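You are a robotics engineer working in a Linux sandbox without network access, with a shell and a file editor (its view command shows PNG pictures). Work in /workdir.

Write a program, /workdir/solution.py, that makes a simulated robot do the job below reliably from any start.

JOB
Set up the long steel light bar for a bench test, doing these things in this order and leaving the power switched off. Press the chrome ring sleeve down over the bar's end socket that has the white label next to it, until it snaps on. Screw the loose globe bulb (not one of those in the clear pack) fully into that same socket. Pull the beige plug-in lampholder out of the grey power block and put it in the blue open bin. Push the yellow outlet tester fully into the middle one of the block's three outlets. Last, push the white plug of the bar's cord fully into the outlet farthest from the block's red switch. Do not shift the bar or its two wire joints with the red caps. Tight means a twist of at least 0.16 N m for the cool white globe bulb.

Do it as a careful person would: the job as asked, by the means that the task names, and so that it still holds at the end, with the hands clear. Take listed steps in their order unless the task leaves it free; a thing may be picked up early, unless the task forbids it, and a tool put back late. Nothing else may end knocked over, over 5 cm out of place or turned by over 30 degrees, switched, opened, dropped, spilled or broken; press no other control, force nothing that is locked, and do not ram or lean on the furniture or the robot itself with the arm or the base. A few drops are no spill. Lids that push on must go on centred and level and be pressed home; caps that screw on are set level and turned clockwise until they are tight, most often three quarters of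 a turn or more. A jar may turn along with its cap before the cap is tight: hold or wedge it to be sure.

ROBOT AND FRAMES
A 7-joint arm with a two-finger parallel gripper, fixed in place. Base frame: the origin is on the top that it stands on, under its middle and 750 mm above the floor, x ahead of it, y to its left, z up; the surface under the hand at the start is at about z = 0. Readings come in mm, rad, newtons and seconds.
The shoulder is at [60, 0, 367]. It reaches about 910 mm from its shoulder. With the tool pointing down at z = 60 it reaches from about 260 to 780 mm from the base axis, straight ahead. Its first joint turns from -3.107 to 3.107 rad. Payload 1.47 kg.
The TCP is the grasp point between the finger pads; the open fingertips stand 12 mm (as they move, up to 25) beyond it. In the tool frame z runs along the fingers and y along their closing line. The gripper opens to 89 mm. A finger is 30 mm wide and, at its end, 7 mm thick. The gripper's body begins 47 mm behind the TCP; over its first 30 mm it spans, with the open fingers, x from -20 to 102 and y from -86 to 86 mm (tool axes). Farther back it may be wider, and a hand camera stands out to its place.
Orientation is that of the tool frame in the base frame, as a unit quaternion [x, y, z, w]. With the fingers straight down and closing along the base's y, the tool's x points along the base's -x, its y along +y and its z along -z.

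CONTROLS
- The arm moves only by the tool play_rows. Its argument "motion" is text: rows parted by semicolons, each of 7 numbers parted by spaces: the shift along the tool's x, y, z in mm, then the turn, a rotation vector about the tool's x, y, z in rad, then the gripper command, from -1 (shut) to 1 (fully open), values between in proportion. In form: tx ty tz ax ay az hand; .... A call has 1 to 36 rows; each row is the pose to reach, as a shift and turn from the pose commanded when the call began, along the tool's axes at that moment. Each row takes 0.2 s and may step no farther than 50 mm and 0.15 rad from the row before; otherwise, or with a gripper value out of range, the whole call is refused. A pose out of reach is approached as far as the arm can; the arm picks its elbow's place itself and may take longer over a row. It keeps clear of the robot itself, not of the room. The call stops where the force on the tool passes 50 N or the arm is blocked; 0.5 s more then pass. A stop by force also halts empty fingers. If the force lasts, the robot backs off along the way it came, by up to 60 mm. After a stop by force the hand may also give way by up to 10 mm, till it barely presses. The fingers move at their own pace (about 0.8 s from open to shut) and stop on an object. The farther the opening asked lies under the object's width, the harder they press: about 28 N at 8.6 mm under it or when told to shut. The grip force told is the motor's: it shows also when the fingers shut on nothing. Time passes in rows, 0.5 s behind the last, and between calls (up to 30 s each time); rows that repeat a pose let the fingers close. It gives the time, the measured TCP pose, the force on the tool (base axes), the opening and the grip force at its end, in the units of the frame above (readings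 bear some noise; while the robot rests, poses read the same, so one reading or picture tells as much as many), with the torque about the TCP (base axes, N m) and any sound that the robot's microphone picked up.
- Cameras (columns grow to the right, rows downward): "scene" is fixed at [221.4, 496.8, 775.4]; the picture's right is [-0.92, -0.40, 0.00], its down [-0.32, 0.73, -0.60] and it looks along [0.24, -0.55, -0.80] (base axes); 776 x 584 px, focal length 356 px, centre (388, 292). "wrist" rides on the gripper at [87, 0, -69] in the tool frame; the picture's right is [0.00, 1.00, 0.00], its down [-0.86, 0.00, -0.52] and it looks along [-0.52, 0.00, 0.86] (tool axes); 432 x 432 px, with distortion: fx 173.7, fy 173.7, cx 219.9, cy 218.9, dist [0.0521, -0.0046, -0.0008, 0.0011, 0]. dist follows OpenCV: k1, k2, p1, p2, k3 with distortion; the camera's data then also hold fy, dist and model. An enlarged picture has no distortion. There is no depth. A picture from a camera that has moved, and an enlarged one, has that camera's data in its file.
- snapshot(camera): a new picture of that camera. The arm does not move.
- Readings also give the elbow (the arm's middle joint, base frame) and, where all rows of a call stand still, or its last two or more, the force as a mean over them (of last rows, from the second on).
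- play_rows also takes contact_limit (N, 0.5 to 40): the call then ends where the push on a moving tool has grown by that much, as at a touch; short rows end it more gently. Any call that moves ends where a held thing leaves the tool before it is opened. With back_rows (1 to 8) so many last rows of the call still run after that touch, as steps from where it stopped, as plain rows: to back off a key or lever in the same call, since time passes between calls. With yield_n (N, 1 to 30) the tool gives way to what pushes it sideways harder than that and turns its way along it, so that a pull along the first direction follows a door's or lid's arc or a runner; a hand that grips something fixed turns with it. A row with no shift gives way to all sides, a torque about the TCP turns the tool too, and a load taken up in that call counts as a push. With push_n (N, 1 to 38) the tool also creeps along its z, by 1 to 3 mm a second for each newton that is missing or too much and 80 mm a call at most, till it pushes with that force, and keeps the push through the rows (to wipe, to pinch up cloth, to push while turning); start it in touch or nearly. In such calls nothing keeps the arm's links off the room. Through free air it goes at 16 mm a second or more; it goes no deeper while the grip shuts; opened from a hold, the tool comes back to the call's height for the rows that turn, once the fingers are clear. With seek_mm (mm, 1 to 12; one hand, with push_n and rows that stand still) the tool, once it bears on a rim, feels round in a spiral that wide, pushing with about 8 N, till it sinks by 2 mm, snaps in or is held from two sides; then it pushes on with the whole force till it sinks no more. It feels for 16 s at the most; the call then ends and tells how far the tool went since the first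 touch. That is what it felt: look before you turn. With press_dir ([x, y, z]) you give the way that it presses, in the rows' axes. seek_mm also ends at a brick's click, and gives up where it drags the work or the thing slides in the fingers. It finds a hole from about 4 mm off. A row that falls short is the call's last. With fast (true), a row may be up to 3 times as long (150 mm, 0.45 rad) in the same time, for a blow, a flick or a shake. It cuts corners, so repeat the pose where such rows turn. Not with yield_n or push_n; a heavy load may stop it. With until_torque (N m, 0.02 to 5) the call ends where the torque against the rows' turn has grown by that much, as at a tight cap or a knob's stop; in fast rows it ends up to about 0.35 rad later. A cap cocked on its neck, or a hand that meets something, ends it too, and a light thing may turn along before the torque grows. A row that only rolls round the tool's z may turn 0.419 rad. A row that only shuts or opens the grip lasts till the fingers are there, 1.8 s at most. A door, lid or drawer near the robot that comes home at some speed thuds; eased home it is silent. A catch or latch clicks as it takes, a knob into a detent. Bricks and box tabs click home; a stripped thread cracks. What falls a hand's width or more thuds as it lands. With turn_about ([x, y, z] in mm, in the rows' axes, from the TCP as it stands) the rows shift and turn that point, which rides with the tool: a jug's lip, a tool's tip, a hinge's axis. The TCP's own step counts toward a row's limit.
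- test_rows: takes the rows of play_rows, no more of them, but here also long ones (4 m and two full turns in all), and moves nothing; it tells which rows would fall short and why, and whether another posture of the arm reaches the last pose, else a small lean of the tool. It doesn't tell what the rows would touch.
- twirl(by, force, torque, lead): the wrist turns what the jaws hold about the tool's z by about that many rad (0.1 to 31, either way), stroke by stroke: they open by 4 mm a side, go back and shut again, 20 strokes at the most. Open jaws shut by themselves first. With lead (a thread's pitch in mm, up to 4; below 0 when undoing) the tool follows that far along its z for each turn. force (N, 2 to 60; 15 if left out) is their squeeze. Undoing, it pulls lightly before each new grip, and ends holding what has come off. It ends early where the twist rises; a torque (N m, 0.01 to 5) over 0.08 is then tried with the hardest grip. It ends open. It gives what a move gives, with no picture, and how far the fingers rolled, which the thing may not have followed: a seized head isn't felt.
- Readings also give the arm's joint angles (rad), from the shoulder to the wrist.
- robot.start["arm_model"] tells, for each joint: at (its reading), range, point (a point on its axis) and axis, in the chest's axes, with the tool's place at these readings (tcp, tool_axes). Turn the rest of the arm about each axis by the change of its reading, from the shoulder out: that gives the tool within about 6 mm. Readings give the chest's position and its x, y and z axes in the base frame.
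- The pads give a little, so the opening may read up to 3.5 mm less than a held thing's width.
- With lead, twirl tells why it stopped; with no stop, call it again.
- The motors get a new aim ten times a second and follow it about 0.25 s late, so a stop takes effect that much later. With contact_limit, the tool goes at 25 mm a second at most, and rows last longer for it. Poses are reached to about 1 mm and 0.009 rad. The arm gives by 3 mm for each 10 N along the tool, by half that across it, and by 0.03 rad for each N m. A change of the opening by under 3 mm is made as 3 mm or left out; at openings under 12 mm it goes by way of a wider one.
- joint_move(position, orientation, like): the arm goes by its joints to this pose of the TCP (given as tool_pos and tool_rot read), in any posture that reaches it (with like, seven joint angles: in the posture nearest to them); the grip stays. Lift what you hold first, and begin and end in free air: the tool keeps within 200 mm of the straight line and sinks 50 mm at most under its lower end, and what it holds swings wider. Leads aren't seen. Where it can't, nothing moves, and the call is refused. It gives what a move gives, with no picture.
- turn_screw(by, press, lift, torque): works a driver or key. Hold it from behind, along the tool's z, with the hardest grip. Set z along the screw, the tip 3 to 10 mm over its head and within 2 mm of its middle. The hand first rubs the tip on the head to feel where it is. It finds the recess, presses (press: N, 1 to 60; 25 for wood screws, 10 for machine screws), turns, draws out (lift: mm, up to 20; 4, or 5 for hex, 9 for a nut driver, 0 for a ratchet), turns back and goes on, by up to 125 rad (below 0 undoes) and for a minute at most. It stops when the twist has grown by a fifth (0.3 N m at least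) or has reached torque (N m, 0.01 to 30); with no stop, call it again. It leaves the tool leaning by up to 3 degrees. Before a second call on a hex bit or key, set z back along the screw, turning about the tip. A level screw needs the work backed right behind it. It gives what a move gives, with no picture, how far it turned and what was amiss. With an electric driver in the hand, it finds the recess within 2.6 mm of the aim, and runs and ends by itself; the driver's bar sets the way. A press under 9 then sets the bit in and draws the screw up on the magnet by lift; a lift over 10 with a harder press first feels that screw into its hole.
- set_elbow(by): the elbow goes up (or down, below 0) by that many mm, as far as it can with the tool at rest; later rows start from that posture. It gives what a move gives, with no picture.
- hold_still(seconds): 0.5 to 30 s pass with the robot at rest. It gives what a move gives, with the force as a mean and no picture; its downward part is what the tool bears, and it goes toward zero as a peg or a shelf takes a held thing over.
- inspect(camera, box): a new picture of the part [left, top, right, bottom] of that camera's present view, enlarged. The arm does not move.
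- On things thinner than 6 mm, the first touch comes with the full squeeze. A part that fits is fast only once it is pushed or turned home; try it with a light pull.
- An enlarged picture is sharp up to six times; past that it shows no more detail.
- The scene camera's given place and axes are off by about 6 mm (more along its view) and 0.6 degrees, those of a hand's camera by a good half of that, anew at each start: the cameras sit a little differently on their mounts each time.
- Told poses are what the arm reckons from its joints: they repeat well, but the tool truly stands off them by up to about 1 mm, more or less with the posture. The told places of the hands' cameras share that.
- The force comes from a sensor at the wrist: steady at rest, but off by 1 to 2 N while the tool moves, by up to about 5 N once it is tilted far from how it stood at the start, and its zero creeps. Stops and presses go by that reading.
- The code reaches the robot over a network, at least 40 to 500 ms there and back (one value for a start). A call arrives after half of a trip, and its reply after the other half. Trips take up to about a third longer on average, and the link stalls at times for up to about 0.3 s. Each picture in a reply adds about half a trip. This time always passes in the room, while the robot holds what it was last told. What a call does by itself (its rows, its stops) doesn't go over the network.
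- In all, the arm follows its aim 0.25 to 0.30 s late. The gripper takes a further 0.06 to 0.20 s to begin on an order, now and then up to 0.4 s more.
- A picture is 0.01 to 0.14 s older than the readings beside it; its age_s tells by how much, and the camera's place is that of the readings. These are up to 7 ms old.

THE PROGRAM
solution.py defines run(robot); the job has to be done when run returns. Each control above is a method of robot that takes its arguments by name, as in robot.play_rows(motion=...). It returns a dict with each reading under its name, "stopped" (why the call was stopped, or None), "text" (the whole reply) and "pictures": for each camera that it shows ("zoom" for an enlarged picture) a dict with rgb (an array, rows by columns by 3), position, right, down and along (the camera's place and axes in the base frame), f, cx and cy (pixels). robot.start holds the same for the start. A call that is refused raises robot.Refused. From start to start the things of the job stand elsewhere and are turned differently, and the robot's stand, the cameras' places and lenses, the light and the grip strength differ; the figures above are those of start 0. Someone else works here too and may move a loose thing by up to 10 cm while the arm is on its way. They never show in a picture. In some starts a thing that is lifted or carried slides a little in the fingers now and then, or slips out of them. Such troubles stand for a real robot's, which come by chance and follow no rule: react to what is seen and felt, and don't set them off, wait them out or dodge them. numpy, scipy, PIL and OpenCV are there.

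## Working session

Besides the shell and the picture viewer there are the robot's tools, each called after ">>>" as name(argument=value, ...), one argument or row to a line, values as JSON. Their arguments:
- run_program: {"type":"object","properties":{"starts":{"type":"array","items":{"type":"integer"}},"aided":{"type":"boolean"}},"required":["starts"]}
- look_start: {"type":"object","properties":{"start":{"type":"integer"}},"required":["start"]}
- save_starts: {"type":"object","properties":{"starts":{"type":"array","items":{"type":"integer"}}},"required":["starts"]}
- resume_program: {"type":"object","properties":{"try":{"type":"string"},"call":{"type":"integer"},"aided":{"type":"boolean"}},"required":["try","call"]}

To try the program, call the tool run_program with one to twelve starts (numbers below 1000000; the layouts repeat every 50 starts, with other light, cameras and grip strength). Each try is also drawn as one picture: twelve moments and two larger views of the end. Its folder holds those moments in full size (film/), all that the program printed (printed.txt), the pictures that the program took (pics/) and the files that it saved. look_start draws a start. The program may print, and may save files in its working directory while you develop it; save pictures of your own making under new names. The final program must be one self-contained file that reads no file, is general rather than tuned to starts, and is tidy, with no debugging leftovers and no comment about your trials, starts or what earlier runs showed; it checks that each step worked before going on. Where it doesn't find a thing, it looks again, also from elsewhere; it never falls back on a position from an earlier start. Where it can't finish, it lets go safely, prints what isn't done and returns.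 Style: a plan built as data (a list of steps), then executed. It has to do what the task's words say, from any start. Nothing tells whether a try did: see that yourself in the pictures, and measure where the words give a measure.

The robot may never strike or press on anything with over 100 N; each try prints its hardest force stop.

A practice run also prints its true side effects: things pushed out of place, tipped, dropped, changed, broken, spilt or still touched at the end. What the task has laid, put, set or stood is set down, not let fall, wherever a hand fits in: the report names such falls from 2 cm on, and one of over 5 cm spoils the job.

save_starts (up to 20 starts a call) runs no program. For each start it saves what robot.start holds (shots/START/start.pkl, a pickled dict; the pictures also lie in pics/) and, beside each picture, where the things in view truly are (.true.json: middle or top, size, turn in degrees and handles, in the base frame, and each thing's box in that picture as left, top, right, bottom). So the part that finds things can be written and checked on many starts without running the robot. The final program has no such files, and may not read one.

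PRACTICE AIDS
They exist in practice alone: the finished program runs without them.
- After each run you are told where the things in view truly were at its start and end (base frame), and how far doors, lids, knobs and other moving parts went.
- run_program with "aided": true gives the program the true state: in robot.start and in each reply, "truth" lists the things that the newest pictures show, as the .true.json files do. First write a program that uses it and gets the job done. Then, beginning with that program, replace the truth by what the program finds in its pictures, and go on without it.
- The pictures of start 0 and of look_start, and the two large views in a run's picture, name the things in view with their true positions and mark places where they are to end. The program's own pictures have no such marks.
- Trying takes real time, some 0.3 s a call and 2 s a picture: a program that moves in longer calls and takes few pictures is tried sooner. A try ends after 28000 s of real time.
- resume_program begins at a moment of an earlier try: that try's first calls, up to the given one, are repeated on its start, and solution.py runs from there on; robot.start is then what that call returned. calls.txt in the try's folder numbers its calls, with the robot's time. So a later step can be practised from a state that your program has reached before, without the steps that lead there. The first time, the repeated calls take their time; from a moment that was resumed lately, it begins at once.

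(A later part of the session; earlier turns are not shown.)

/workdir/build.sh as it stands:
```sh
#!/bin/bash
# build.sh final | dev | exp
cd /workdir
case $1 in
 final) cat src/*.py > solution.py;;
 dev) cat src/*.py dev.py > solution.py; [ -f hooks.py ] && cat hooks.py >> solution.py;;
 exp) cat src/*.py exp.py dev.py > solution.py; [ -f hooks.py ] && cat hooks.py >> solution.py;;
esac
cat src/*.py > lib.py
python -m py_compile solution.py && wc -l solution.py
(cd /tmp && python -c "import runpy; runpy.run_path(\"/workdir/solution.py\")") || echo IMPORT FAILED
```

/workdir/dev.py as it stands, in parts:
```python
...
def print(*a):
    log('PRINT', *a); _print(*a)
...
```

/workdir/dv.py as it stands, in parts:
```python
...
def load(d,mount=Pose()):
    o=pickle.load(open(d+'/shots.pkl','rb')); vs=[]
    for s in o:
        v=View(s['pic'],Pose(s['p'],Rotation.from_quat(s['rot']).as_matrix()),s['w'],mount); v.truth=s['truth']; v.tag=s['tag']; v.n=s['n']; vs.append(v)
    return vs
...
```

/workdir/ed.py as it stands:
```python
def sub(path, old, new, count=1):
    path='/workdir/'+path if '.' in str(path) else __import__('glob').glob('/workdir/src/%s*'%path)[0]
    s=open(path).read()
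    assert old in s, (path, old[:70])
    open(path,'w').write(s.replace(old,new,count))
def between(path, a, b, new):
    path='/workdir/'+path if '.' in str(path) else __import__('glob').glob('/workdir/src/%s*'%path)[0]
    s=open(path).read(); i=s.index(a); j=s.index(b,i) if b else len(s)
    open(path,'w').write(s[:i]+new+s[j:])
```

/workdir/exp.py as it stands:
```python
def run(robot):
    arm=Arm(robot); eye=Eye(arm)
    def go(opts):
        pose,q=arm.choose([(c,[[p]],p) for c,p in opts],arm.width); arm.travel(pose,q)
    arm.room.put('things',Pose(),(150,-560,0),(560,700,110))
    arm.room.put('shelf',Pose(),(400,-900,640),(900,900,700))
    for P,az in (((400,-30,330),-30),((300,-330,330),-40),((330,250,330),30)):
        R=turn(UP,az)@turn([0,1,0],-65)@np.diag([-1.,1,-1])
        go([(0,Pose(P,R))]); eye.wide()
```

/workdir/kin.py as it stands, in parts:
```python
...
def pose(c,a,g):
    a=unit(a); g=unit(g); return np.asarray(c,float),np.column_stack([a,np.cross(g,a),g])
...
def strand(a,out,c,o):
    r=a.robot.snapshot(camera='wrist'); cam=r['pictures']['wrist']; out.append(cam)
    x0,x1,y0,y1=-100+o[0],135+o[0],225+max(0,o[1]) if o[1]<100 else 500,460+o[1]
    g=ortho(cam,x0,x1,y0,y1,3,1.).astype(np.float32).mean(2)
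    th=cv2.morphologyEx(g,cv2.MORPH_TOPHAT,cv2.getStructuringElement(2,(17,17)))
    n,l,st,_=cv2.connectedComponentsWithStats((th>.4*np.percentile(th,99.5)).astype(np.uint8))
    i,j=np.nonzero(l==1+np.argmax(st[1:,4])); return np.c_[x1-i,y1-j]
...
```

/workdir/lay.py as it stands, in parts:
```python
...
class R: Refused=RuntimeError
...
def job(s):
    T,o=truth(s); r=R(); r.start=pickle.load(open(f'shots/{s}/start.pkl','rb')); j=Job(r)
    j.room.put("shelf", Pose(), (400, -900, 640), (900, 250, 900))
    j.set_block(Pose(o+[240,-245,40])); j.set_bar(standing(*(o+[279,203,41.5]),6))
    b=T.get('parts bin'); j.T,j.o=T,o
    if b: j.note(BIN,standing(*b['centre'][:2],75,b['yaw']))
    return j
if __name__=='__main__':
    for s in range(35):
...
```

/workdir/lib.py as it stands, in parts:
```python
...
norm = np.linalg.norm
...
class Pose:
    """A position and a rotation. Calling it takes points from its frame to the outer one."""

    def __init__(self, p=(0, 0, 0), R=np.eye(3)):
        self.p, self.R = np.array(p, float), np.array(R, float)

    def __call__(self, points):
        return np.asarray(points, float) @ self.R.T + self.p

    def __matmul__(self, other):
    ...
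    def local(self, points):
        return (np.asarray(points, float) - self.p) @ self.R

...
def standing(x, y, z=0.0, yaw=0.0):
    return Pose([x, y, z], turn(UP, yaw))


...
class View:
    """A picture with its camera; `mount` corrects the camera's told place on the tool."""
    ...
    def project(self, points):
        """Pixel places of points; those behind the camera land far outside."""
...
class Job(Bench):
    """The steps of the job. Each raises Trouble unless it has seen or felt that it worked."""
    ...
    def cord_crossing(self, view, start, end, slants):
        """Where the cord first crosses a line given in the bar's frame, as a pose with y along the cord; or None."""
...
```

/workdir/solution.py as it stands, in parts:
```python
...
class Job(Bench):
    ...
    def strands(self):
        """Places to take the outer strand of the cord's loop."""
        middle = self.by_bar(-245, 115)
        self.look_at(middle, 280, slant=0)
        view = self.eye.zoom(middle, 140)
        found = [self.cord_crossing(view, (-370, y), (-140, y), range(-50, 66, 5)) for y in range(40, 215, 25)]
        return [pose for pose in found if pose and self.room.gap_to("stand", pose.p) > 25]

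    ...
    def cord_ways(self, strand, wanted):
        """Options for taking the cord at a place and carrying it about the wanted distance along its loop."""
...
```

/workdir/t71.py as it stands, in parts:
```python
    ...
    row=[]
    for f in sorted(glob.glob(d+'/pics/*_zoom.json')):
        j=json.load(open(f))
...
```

View /workdir/v/s.png

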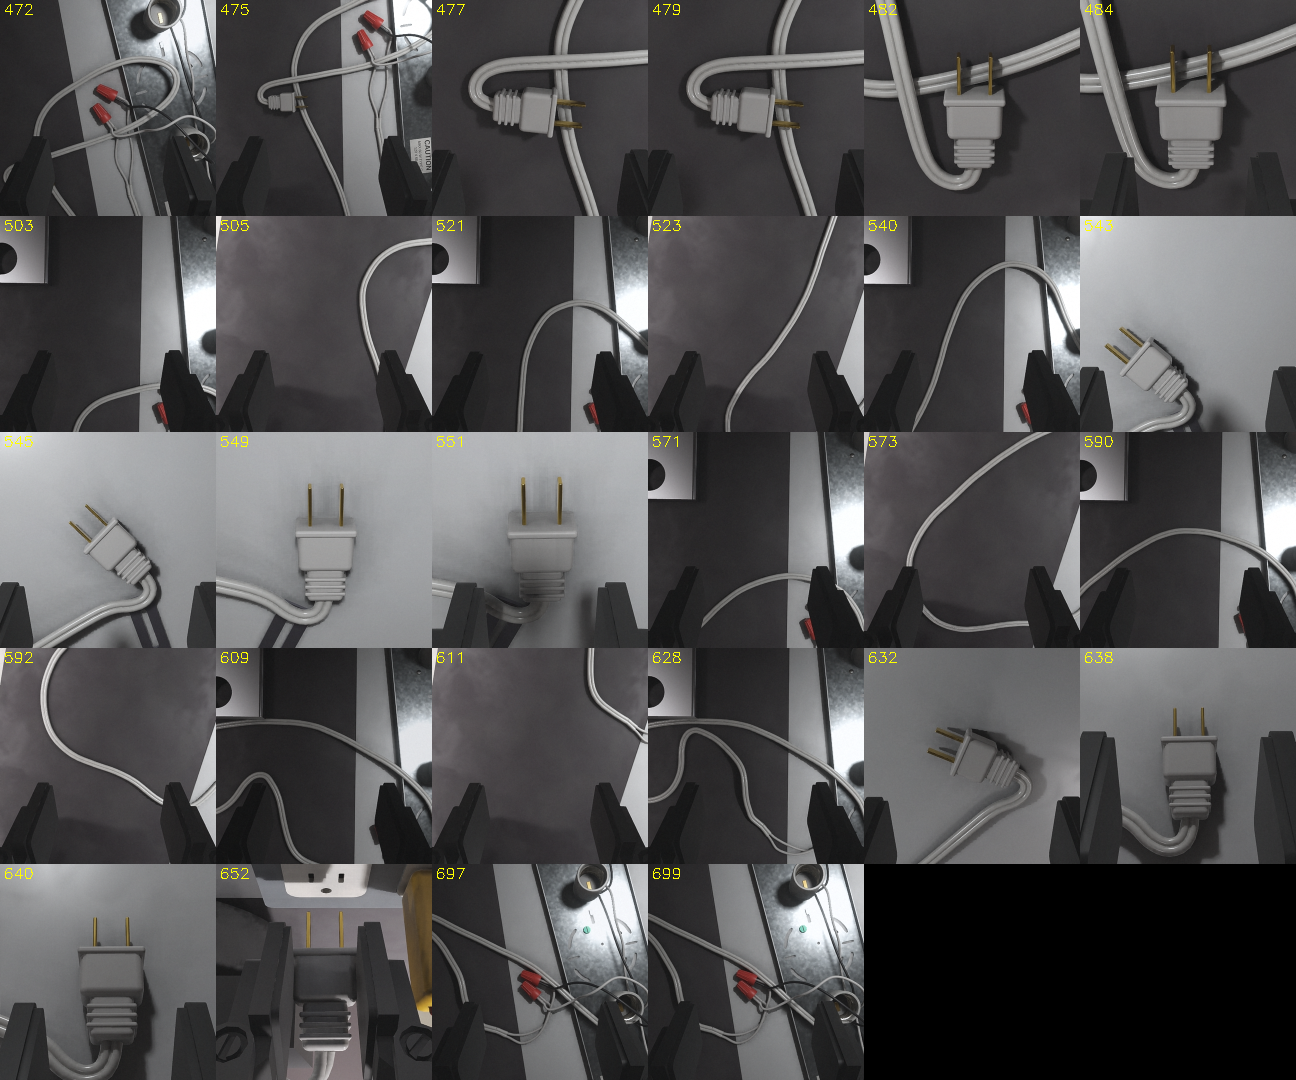

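```bash
cd /workdir && cat > t73.py <<'E'
# pay-out history of final-build runs: loop ends and strands in the bar's frame, from the runs' own pictures
import sys,glob,json,os,cv2,re,numpy as np
from lib import *
import lay
OFF={**{s:(0,400) for s in (2,4,12,17)},**{s:(0,50) for s in (6,8,10,11,14,18,23,27,30,34)},7:(0,-50),31:(0,-50),9:(-50,50),24:(-50,50),16:(-50,0),26:(-50,0),38:(-50,-50),43:(-50,-50),44:(0,-50),49:(0,-50)}
def views(d):
    s=int(d.split('start')[1])%50; o=OFF.get(s,(0,0)); out=[]; bar=standing(279+o[0],203+o[1],41.5,6)
    for f in sorted(glob.glob(d+'/pics/*_zoom.json')):
        j=json.load(open(f)); p,R=np.array(j['position']),np.array([j['right'],j['down'],j['along']])
        c=bar.local(p+R[2]*((3-p[2])/R[2,2]))[:2]
        for name,aim in ('loop',(-145,320)),('strand',(-245,115)),('caps',(-78,204)):
            if norm(c-aim)<20 and j['f']<560:
                v=View(dict(j,rgb=cv2.imread(f[:-4]+'png')[...,::-1].copy()),Pose(),60,Pose()); v.clear[:]=1
                out.append((os.path.basename(f)[:3],name,v))
    return bar,out
if __name__=='__main__':
  rows=[]
  for d in sorted(sum((glob.glob('runs/'+a+'*') for a in sys.argv[1:]),[])):
    bar,vs=views(d); job=Job.__new__(Job); job.bar=bar; row=[]; tiles=[]
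    xs,ys=np.arange(-400,0,2.5),np.arange(460,-20,-2.5); G=bar(np.dstack([*np.meshgrid(xs,ys),np.full((len(ys),len(xs)),3-41.5)]))
    def top(v): return cv2.remap(v.rgb[...,::-1].copy(),v.project(G).astype(np.float32),None,cv2.INTER_LINEAR)
    for n,name,v in vs:
        if name=='loop':
            tip,side=(job.cord_crossing(v,(x,460),(x,190),range(-60,61,5)) for x in (-145,-235))
            row.append('L%s/%s'%tuple('%.0f'%bar.local(p.p)[1] if p else '-' for p in (tip,side))); tiles.append(top(v))
            cv2.putText(tiles[-1],d.split('start')[1]+' '+n,(2,186),0,.4,(0,255,255))
        elif name=='strand':
            found=[job.cord_crossing(v,(-370,y),(-140,y),range(-50,66,5)) for y in range(40,215,25)]
            row.append('['+' '.join('%.0f'%-bar.local(p.p)[0] if p else '-' for p in found)+']')
            if tiles: tiles[-1]=np.maximum(tiles[-1],top(v))
        else:
            row.append('C')
            if len(tiles)>2: break
    print(d[5:],*row); rows.append(np.hstack((tiles+[tiles[0]*0]*8)[:8]) if tiles else None)
  cv2.imwrite('v/s.png',np.vstack([r for r in rows if r is not None][:7]))
E
python t73.py 109 108 | cut -c1-330; python t73.py 109_start809 109_start824 109_start812 108_start754 109_start804 109_start831 >/dev/null
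```

```text
108_start751 C L232/- [- 160 174 187 197 202 197] L318/- [209 198 190 184 180 178 178] L357/- L248/- [- - 306 291 272 252 230] L316/- [- 183 290 311 318 319 313] L391/360 C
108_start754 C L234/- [- - 183 195 203 208 203] L311/- [187 181 178 177 178 181 184] L353/- L232/- [309 299 283 266 247 225 203] L286/- [309 - 332 329 317 294 272] L357/363 C
108_start757 C L229/- [- - 168 182 193 199 199] L302/- [- - 163 164 167 172 175] L352/- L258/- [- - 265 254 239 225 209] L303/240 [- - 300 304 302 295 281] L371/329 C
108_start760 C L230/- [- - 187 199 207 211 204] L334/- [258 243 227 215 205 197 192] L374/208 L263/215 [318 - 326 318 303 282 260] L355/327 [- - 199 230 278 304 313] L357/- C
108_start763 C L230/- [- - 184 197 206 211 206] L326/- [221 209 200 193 188 185 185] L371/- L256/206 [325 325 319 307 288 269 247] L337/299 [- 180 242 298 315 321 320] L410/- C
108_start766 C L229/- [158 169 183 194 203 207 202] L335/- [202 193 186 181 177 175 174] L372/- L265/204 [313 316 312 302 286 267 248] L317/- [- 186 288 323 335 340 338] L371/342 C
108_start769 C L226/- [- 168 182 194 202 205 198] L324/- [252 236 221 208 198 190 185] L367/198 L261/210 [315 326 323 314 298 278 256] L348/316 [- 165 200 240 291 312 319] L435/323 C
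108_start772 C L227/- [- 163 176 188 197 201 195] L316/- [211 200 191 184 179 177 176] L359/- L249/- [- 313 306 293 274 255 233] L328/301 [- 160 206 291 320 330 333] L419/346 C
108_start775 C L229/- [- 163 178 190 198 202 196] L317/- [219 206 196 188 182 179 178] L358/- L253/- [- - 312 300 281 261 238] L330/- [- 179 241 291 307 311 309] L405/351 C
108_start778 C L228/- [- 174 189 201 210 214 208] L326/- [223 212 203 196 191 189 189] L371/- L255/204 [329 329 322 309 290 271 249] L334/298 [- 190 258 305 320 324 323] L412/363 C
109_start802 C L236/- [- - 184 196 205 210 206] L311/- [189 184 182 181 183 186 189] L358/- L235/- [311 301 285 268 250 229 207] L319/- [- 259 292 302 303 295 282] L356/370 C
109_start804 C L226/- [- 167 180 192 200 203 196] L299/- [177 170 166 164 164 165 167] L353/- L239/- [305 297 285 267 250 230 209] L299/- [249 298 311 313 307 292 278] L351/372 C
109_start806 C L223/- [- 172 186 198 206 208 202] L330/- [257 242 226 213 202 194 189] L373/207 L260/215 [324 330 329 321 307 287 265] L360/331 [- 154 197 226 270 299 310] L357/- C
109_start809 C L233/- [- 166 180 193 202 206 201] L326/- [250 236 221 209 199 191 186] L368/- L271/- [- - 322 314 300 280 259] L336/308 [- - 209 294 323 333 335] L359/306 [- - - - - - 176] L358/351 C
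109_start812 C L238/- [- - 185 197 206 210 205] L313/- [193 187 183 182 183 186 190] L354/- L238/- [- 305 290 272 252 230 207] L283/- [295 - 339 338 330 310 281] L332/360 C
109_start817 C L233/- [- - 179 191 200 204 201] L311/- [184 178 175 173 175 178 181] L354/- L231/- [306 295 279 261 243 222 201] L308/- [192 291 311 317 315 305 292] L358/371 C
109_start824 C L226/- [- 166 180 193 202 206 201] L333/- [256 241 225 212 201 193 187] L376/206 L269/- [- 329 326 319 306 286 265] L338/303 [- 168 208 277 313 325 328] L358/- [- - - - 206 226 237] L355/- C
109_start826 C L229/- [155 167 181 193 201 205 199] L329/- [198 189 183 178 175 173 174] L364/- L267/- [304 308 305 295 279 261 242] L325/290 [- 180 268 310 323 328 326] L376/341 C
109_start830 C L226/- [- 166 180 193 201 204 198] L327/- [254 239 223 211 200 192 187] L369/203 L259/212 [- - 325 317 302 282 260] L356/328 [- - 196 225 270 299 310] L356/- C
109_start831 C L237/- [- - 166 180 191 198 -] L330/- [- - 178 173 171 170 -] L365/- L259/201 [- - 311 301 284 264 243] L302/- [- - 304 310 312 308 296] L355/306 [- - 214 255 280 290 291] L410/350 C
```

View /workdir/v/s.png

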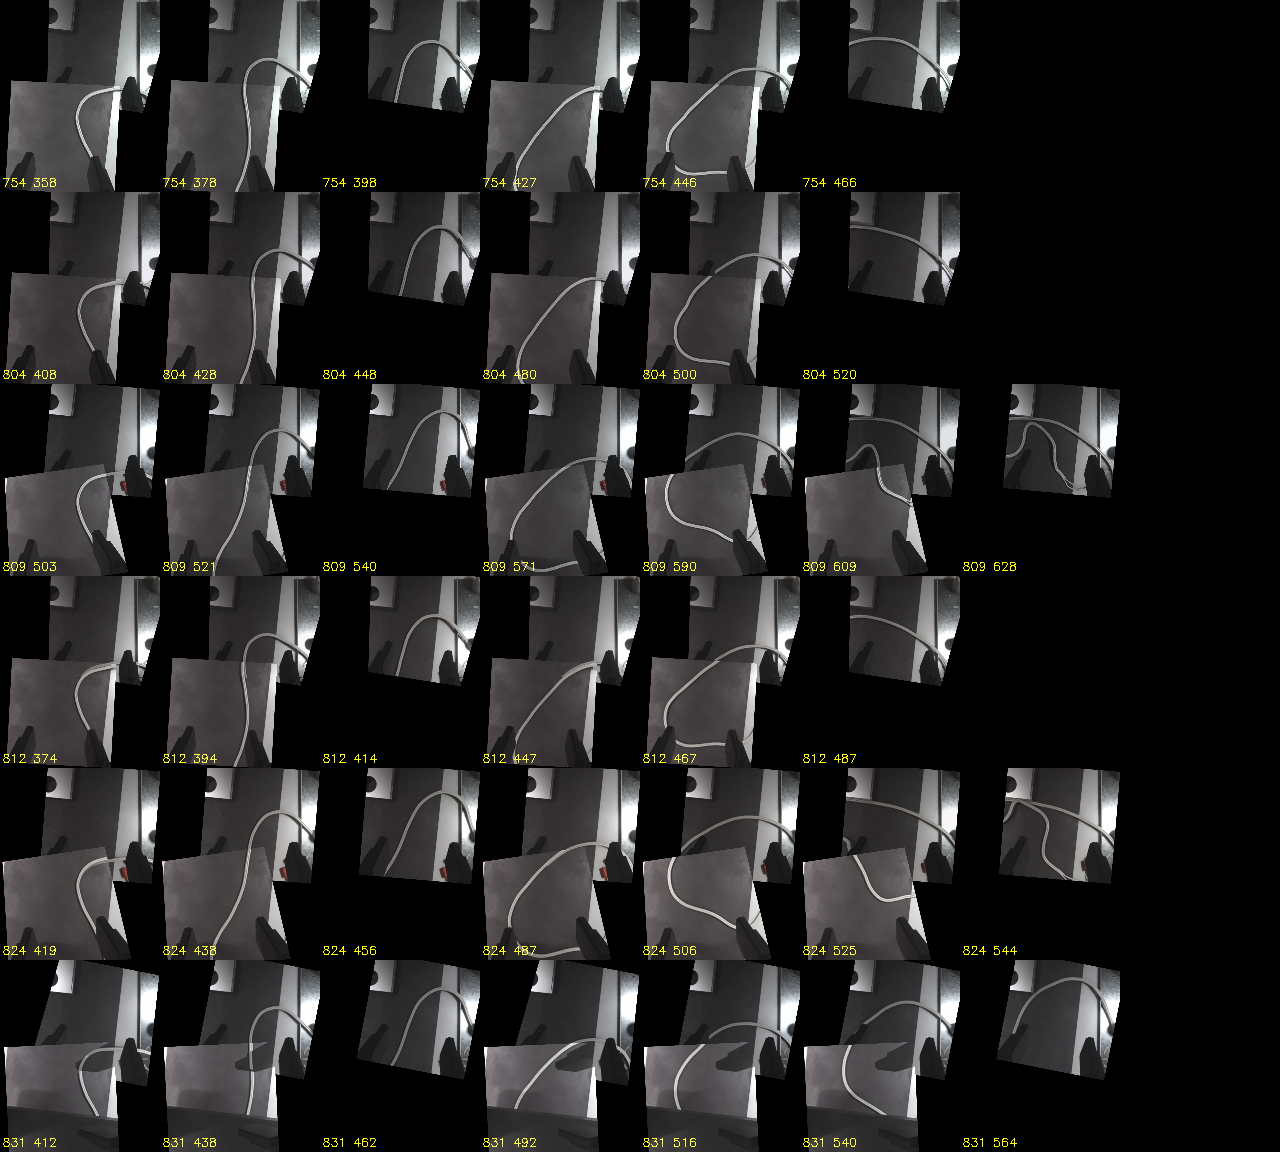

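```bash
cd /workdir && python - <<'E'
s=open('t73.py').read()
s=s.replace("tip,side=(job.cord_crossing(v,(x,460),(x,190),range(-60,61,5)) for x in (-145,-235))","tip,mid,side=(job.cord_crossing(v,(x,460),(x,190),range(-60,61,5)) for x in (-145,-200,-235))").replace("'L%s/%s'","'L%s/%s/%s'").replace("for p in (tip,side)","for p in (tip,mid,side)")
s=s.replace("44:(0,-50),49:(0,-50)}","44:(0,-50),49:(0,-50)}\nOFF.update(eval(open('offs.txt').read()))")
open('t73.py','w').write(s)
E
ls runs/106_start45; grep -h -o "fourth lampholder middle \[[^]]*\]" runs/106_start*/*.txt | head; python - <<'E'
# stand offsets of layouts 35..49 from the aim of the cap picture
import glob,json,numpy as np
out={}
for d in sorted(glob.glob('/workdir/runs/106_*')):
    import cv2
    for f in sorted(glob.glob(d+'/pics/*_zoom.json')):
        j=json.load(open(f))
        if abs(j['f']*130/280/216-1)>0.05: continue
        p,R=np.array(j['position']),np.array([j['right'],j['down'],j['along']]); c=p+R[2]*((8-p[2])/R[2,2])
        o=c[:2]-[180,398]
        if c[1]>300 and np.abs(o/50-(o/50).round()).max()<0.2: out[int(d.split('start')[1])%50]=tuple(((o/50).round()*50).astype(int).tolist()); break
print(out); open('/workdir/offs.txt','w').write(repr(out))
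E
python t73.py 106 109 108 | sed -E 's/^(.{13}) C (L[^ ]* \[[^]]*\]) /\1 \2 /' | cut -c1-300
```

```text
calls.txt
film
film.png
pics
printed.txt
solution.py
{45: (0, 50), 46: (0, 0), 47: (-50, 0), 48: (0, 50), 49: (0, -50), 36: (0, 400), 38: (-50, -50), 39: (0, 50), 43: (-50, -50), 44: (0, -50)}
106_start45 C L226/196/- [- 169 183 196 204 208 202] L330/-/- [257 242 226 214 202 194 188] L372/274/208 L260/240/215 [324 330 330 322 308 287 266] L354/344/329 [- - 196 225 271 302 315] L355/370/- C
106_start46 C L226/195/- [- 167 181 194 202 206 201] L323/-/- [220 208 199 191 186 184 183] L366/240/- L257/227/- [- - 315 303 285 265 243] L339/329/310 [- 166 204 281 316 328 332] L401/380/359 C
106_start47 C L232/199/- [- 169 183 196 205 210 205] L338/-/- [199 191 185 180 177 176 176] L366/234/- L259/229/- [- 317 313 299 279 260 239] L310/292/- [- 283 311 322 325 322 311] L373/355/335 C
106_start48 C L230/-/- [- 164 178 191 200 205 200] L328/-/- [248 234 219 207 196 188 182] L369/255/- L265/241/213 [311 - - 312 300 281 260] L357/343/325 [- - 187 217 266 295 307] L367/375/- C
106_start49 C L238/-/- [- - 167 181 193 200 201] L324/-/- [- - 181 176 173 172 173] L354/223/- L260/227/193 [- - 309 300 283 263 242] L293/278/- [- - 316 322 322 315 300] L343/322/294 [- - 229 281 302 308 308] L388/370/350 C
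106_start736 C L227/-/- [- 170 184 196 204 207 201] L318/-/- [207 197 189 183 181 181 182] L363/294/- L240/214/- [- 317 305 288 271 249 226] L293/272/- [195 321 333 336 331 316 295] L340/358/365 C
106_start738 C L234/-/- [- - 164 178 189 195 197] L315/-/- [- - 150 153 157 163 169] L353/-/- L266/196/- [- - 245 239 228 216 -] L303/283/- [- - 320 324 324 318 305] L344/328/309 [- - 273 312 329 334 333] L416/385/338 C
106_start739 C L232/201/- [- - 187 199 207 210 202] L332/-/- [256 241 226 214 203 196 191] L372/261/203 L266/242/214 [312 - 323 314 299 278 256] L359/347/329 [- - 197 226 272 300 310] L363/372/- C
106_start743 C L237/194/- [- - 172 186 197 204 206] L317/-/- [- - 157 159 164 170 176] L356/-/- L271/191/- [- - 238 232 223 213 203] L309/267/- [- - 303 304 300 289 273] L335/307/- [- - 315 327 330 327 318] L374/351/331 C
106_start744 C L238/191/- [- - 171 185 196 203 204] L332/-/- [- - 183 179 177 177 -] L367/230/- L262/233/199 [- - 315 306 290 270 250] L302/287/- [- - 312 319 321 317 306] L356/338/313 [- - 216 260 290 303 306] L424/390/338 C
108_start751 C L232/-/- [- 160 174 187 197 202 197] L318/-/- [209 198 190 184 180 178 178] L357/222/- L248/217/- [- - 306 291 272 252 230] L316/299/- [- 183 290 311 318 319 313] L391/376/360 C
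108_start754 C L234/204/- [- - 183 195 203 208 203] L311/-/- [187 181 178 177 178 181 184] L353/261/- L232/-/- [309 299 283 266 247 225 203] L286/258/- [309 - 332 329 317 294 272] L357/364/363 C
108_start757 C L229/191/- [- - 168 182 193 199 199] L302/-/- [- - 163 164 167 172 175] L352/-/- L258/201/- [- - 265 254 239 225 209] L303/273/240 [- - 300 304 302 295 281] L371/348/329 C
108_start760 C L230/199/- [- - 187 199 207 211 204] L334/-/- [258 243 227 215 205 197 192] L374/274/208 L263/242/215 [318 - 326 318 303 282 260] L355/344/327 [- - 199 230 278 304 313] L357/370/- C
108_start763 C L230/201/- [- - 184 197 206 211 206] L326/-/- [221 209 200 193 188 185 185] L371/248/- L256/231/206 [325 325 319 307 288 269 247] L337/324/299 [- 180 242 298 315 321 320] L410/400/- C
108_start766 C L229/196/- [158 169 183 194 203 207 202] L335/-/- [202 193 186 181 177 175 174] L372/248/- L265/238/204 [313 316 312 302 286 267 248] L317/308/- [- 186 288 323 335 340 338] L371/358/342 C
108_start769 C L226/195/- [- 168 182 194 202 205 198] L324/-/- [252 236 221 208 198 190 185] L367/259/198 L261/237/210 [315 326 323 314 298 278 256] L348/334/316 [- 165 200 240 291 312 319] L435/397/323 C
108_start772 C L227/-/- [- 163 176 188 197 201 195] L316/-/- [211 200 191 184 179 177 176] L359/223/- L249/219/- [- 313 306 293 274 255 233] L328/318/301 [- 160 206 291 320 330 333] L419/385/346 C
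108_start775 C L229/-/- [- 163 178 190 198 202 196] L317/-/- [219 206 196 188 182 179 178] L358/233/- L253/225/- [- - 312 300 281 261 238] L330/310/- [- 179 241 291 307 311 309] L405/380/351 C
108_start778 C L228/202/- [- 174 189 201 210 214 208] L326/-/- [223 212 203 196 191 189 189] L371/259/- L255/232/204 [329 329 322 309 290 271 249] L334/323/298 [- 190 258 305 320 324 323] L412/390/363 C
109_start802 C L236/207/- [- - 184 196 205 210 206] L311/-/- [189 184 182 181 183 186 189] L358/294/- L235/-/- [311 301 285 268 250 229 207] L319/290/- [- 259 292 302 303 295 282] L356/367/370 C
109_start804 C L226/-/- [- 167 180 192 200 203 196] L299/-/- [177 170 166 164 164 165 167] L353/210/- L239/201/- [305 297 285 267 250 230 209] L299/270/- [249 298 311 313 307 292 278] L351/366/372 C
109_start806 C L223/194/- [- 172 186 198 206 208 202] L330/-/- [257 242 226 213 202 194 189] L373/271/207 L260/240/215 [324 330 329 321 307 287 265] L360/349/331 [- 154 197 226 270 299 310] L357/370/- C
109_start809 C L233/195/- [- 166 180 193 202 206 201] L326/-/- [250 236 221 209 199 191 186] L368/258/- L271/245/- [- - 322 314 300 280 259] L336/326/308 [- - 209 294 323 333 335] L359/373/306 [- - - - - - 176] L358/372/351 C
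109_start812 C L238/-/- [- - 185 197 206 210 205] L313/-/- [193 187 183 182 183 186 190] L354/247/- L238/-/- [- 305 290 272 252 230 207] L283/258/- [295 - 339 338 330 310 281] L332/352/360 C
109_start817 C L233/204/- [- - 179 191 200 204 201] L311/-/- [184 178 175 173 175 178 181] L354/238/- L231/-/- [306 295 279 261 243 222 201] L308/281/- [192 291 311 317 315 305 292] L358/370/371 C
109_start824 C L226/192/- [- 166 180 193 202 206 201] L333/-/- [256 241 225 212 201 193 187] L376/269/206 L269/245/- [- 329 326 319 306 286 265] L338/322/303 [- 168 208 277 313 325 328] L358/371/- [- - - - 206 226 237] L355/370/- C
109_start826 C L229/194/- [155 167 181 193 201 205 199] L329/-/- [198 189 183 178 175 173 174] L364/232/- L267/235/- [304 308 305 295 279 261 242] L325/311/290 [- 180 268 310 323 328 326] L376/359/341 C
109_start830 C L226/191/- [- 166 180 193 201 204 198] L327/-/- [254 239 223 211 200 192 187] L369/266/203 L259/238/212 [- - 325 317 302 282 260] L356/344/328 [- - 196 225 270 299 310] L356/370/- C
109_start831 C L237/192/- [- - 166 180 191 198 -] L330/-/- [- - 178 173 171 170 -] L365/241/- L259/232/201 [- - 311 301 284 264 243] L302/287/- [- - 304 310 312 308 296] L355/331/306 [- - 214 255 280 290 291] L410/385/350 C
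```

```bash
cd /workdir && python - <<'E'
from ed import sub
sub(6,"""            options = [way for strand in self.strands() for way in self.cord_ways(strand, min(90 + 1.3 * lack, 230))]
""","""            strands = self.strands()
            if lack < 40 and all(self.bar.local(strand.p)[1] > 130 for strand in strands):
                return      # no slack is left; a further pull would drag the cord's end, and the caps with it
            options = [way for strand in strands for way in self.cord_ways(strand, min(90 + 1.3 * lack, 230))]
""")
sub(6,"""            tip, side = (self.cord_crossing(view, (x, 460), (x, 190), range(-60, 61, 5)) for x in (-145, -235))
            if tip:
                return max(self.bar.local(pose.p)[1] + bonus for pose, bonus in ((tip, 0), (side, 20)) if pose)
""","""            found = [self.cord_crossing(view, (x, 460), (x, 190), range(-60, 61, 5)) for x in (-145, -200, -235)]
            if found[0]:
                return max(self.bar.local(pose.p)[1] + bonus for pose, bonus in zip(found, (0, 10, 20)) if pose)
""")
E
diff -r src src_v8; ./build.sh final; awk 'length>120' solution.py | wc -l
```

```text
diff -r src/6_job.py src_v8/6_job.py
521,524c521
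<             strands = self.strands()
<             if lack < 40 and all(self.bar.local(strand.p)[1] > 130 for strand in strands):
<                 return      # no slack is left; a further pull would drag the cord's end, and the caps with it
<             options = [way for strand in strands for way in self.cord_ways(strand, min(90 + 1.3 * lack, 230))]
---
>             options = [way for strand in self.strands() for way in self.cord_ways(strand, min(90 + 1.3 * lack, 230))]
550,552c547,549
<             found = [self.cord_crossing(view, (x, 460), (x, 190), range(-60, 61, 5)) for x in (-145, -200, -235)]
<             if found[0]:
<                 return max(self.bar.local(pose.p)[1] + bonus for pose, bonus in zip(found, (0, 10, 20)) if pose)
---
>             tip, side = (self.cord_crossing(view, (x, 460), (x, 190), range(-60, 61, 5)) for x in (-145, -235))
>             if tip:
>                 return max(self.bar.local(pose.p)[1] + bonus for pose, bonus in ((tip, 0), (side, 20)) if pose)
2067 solution.py
0
```

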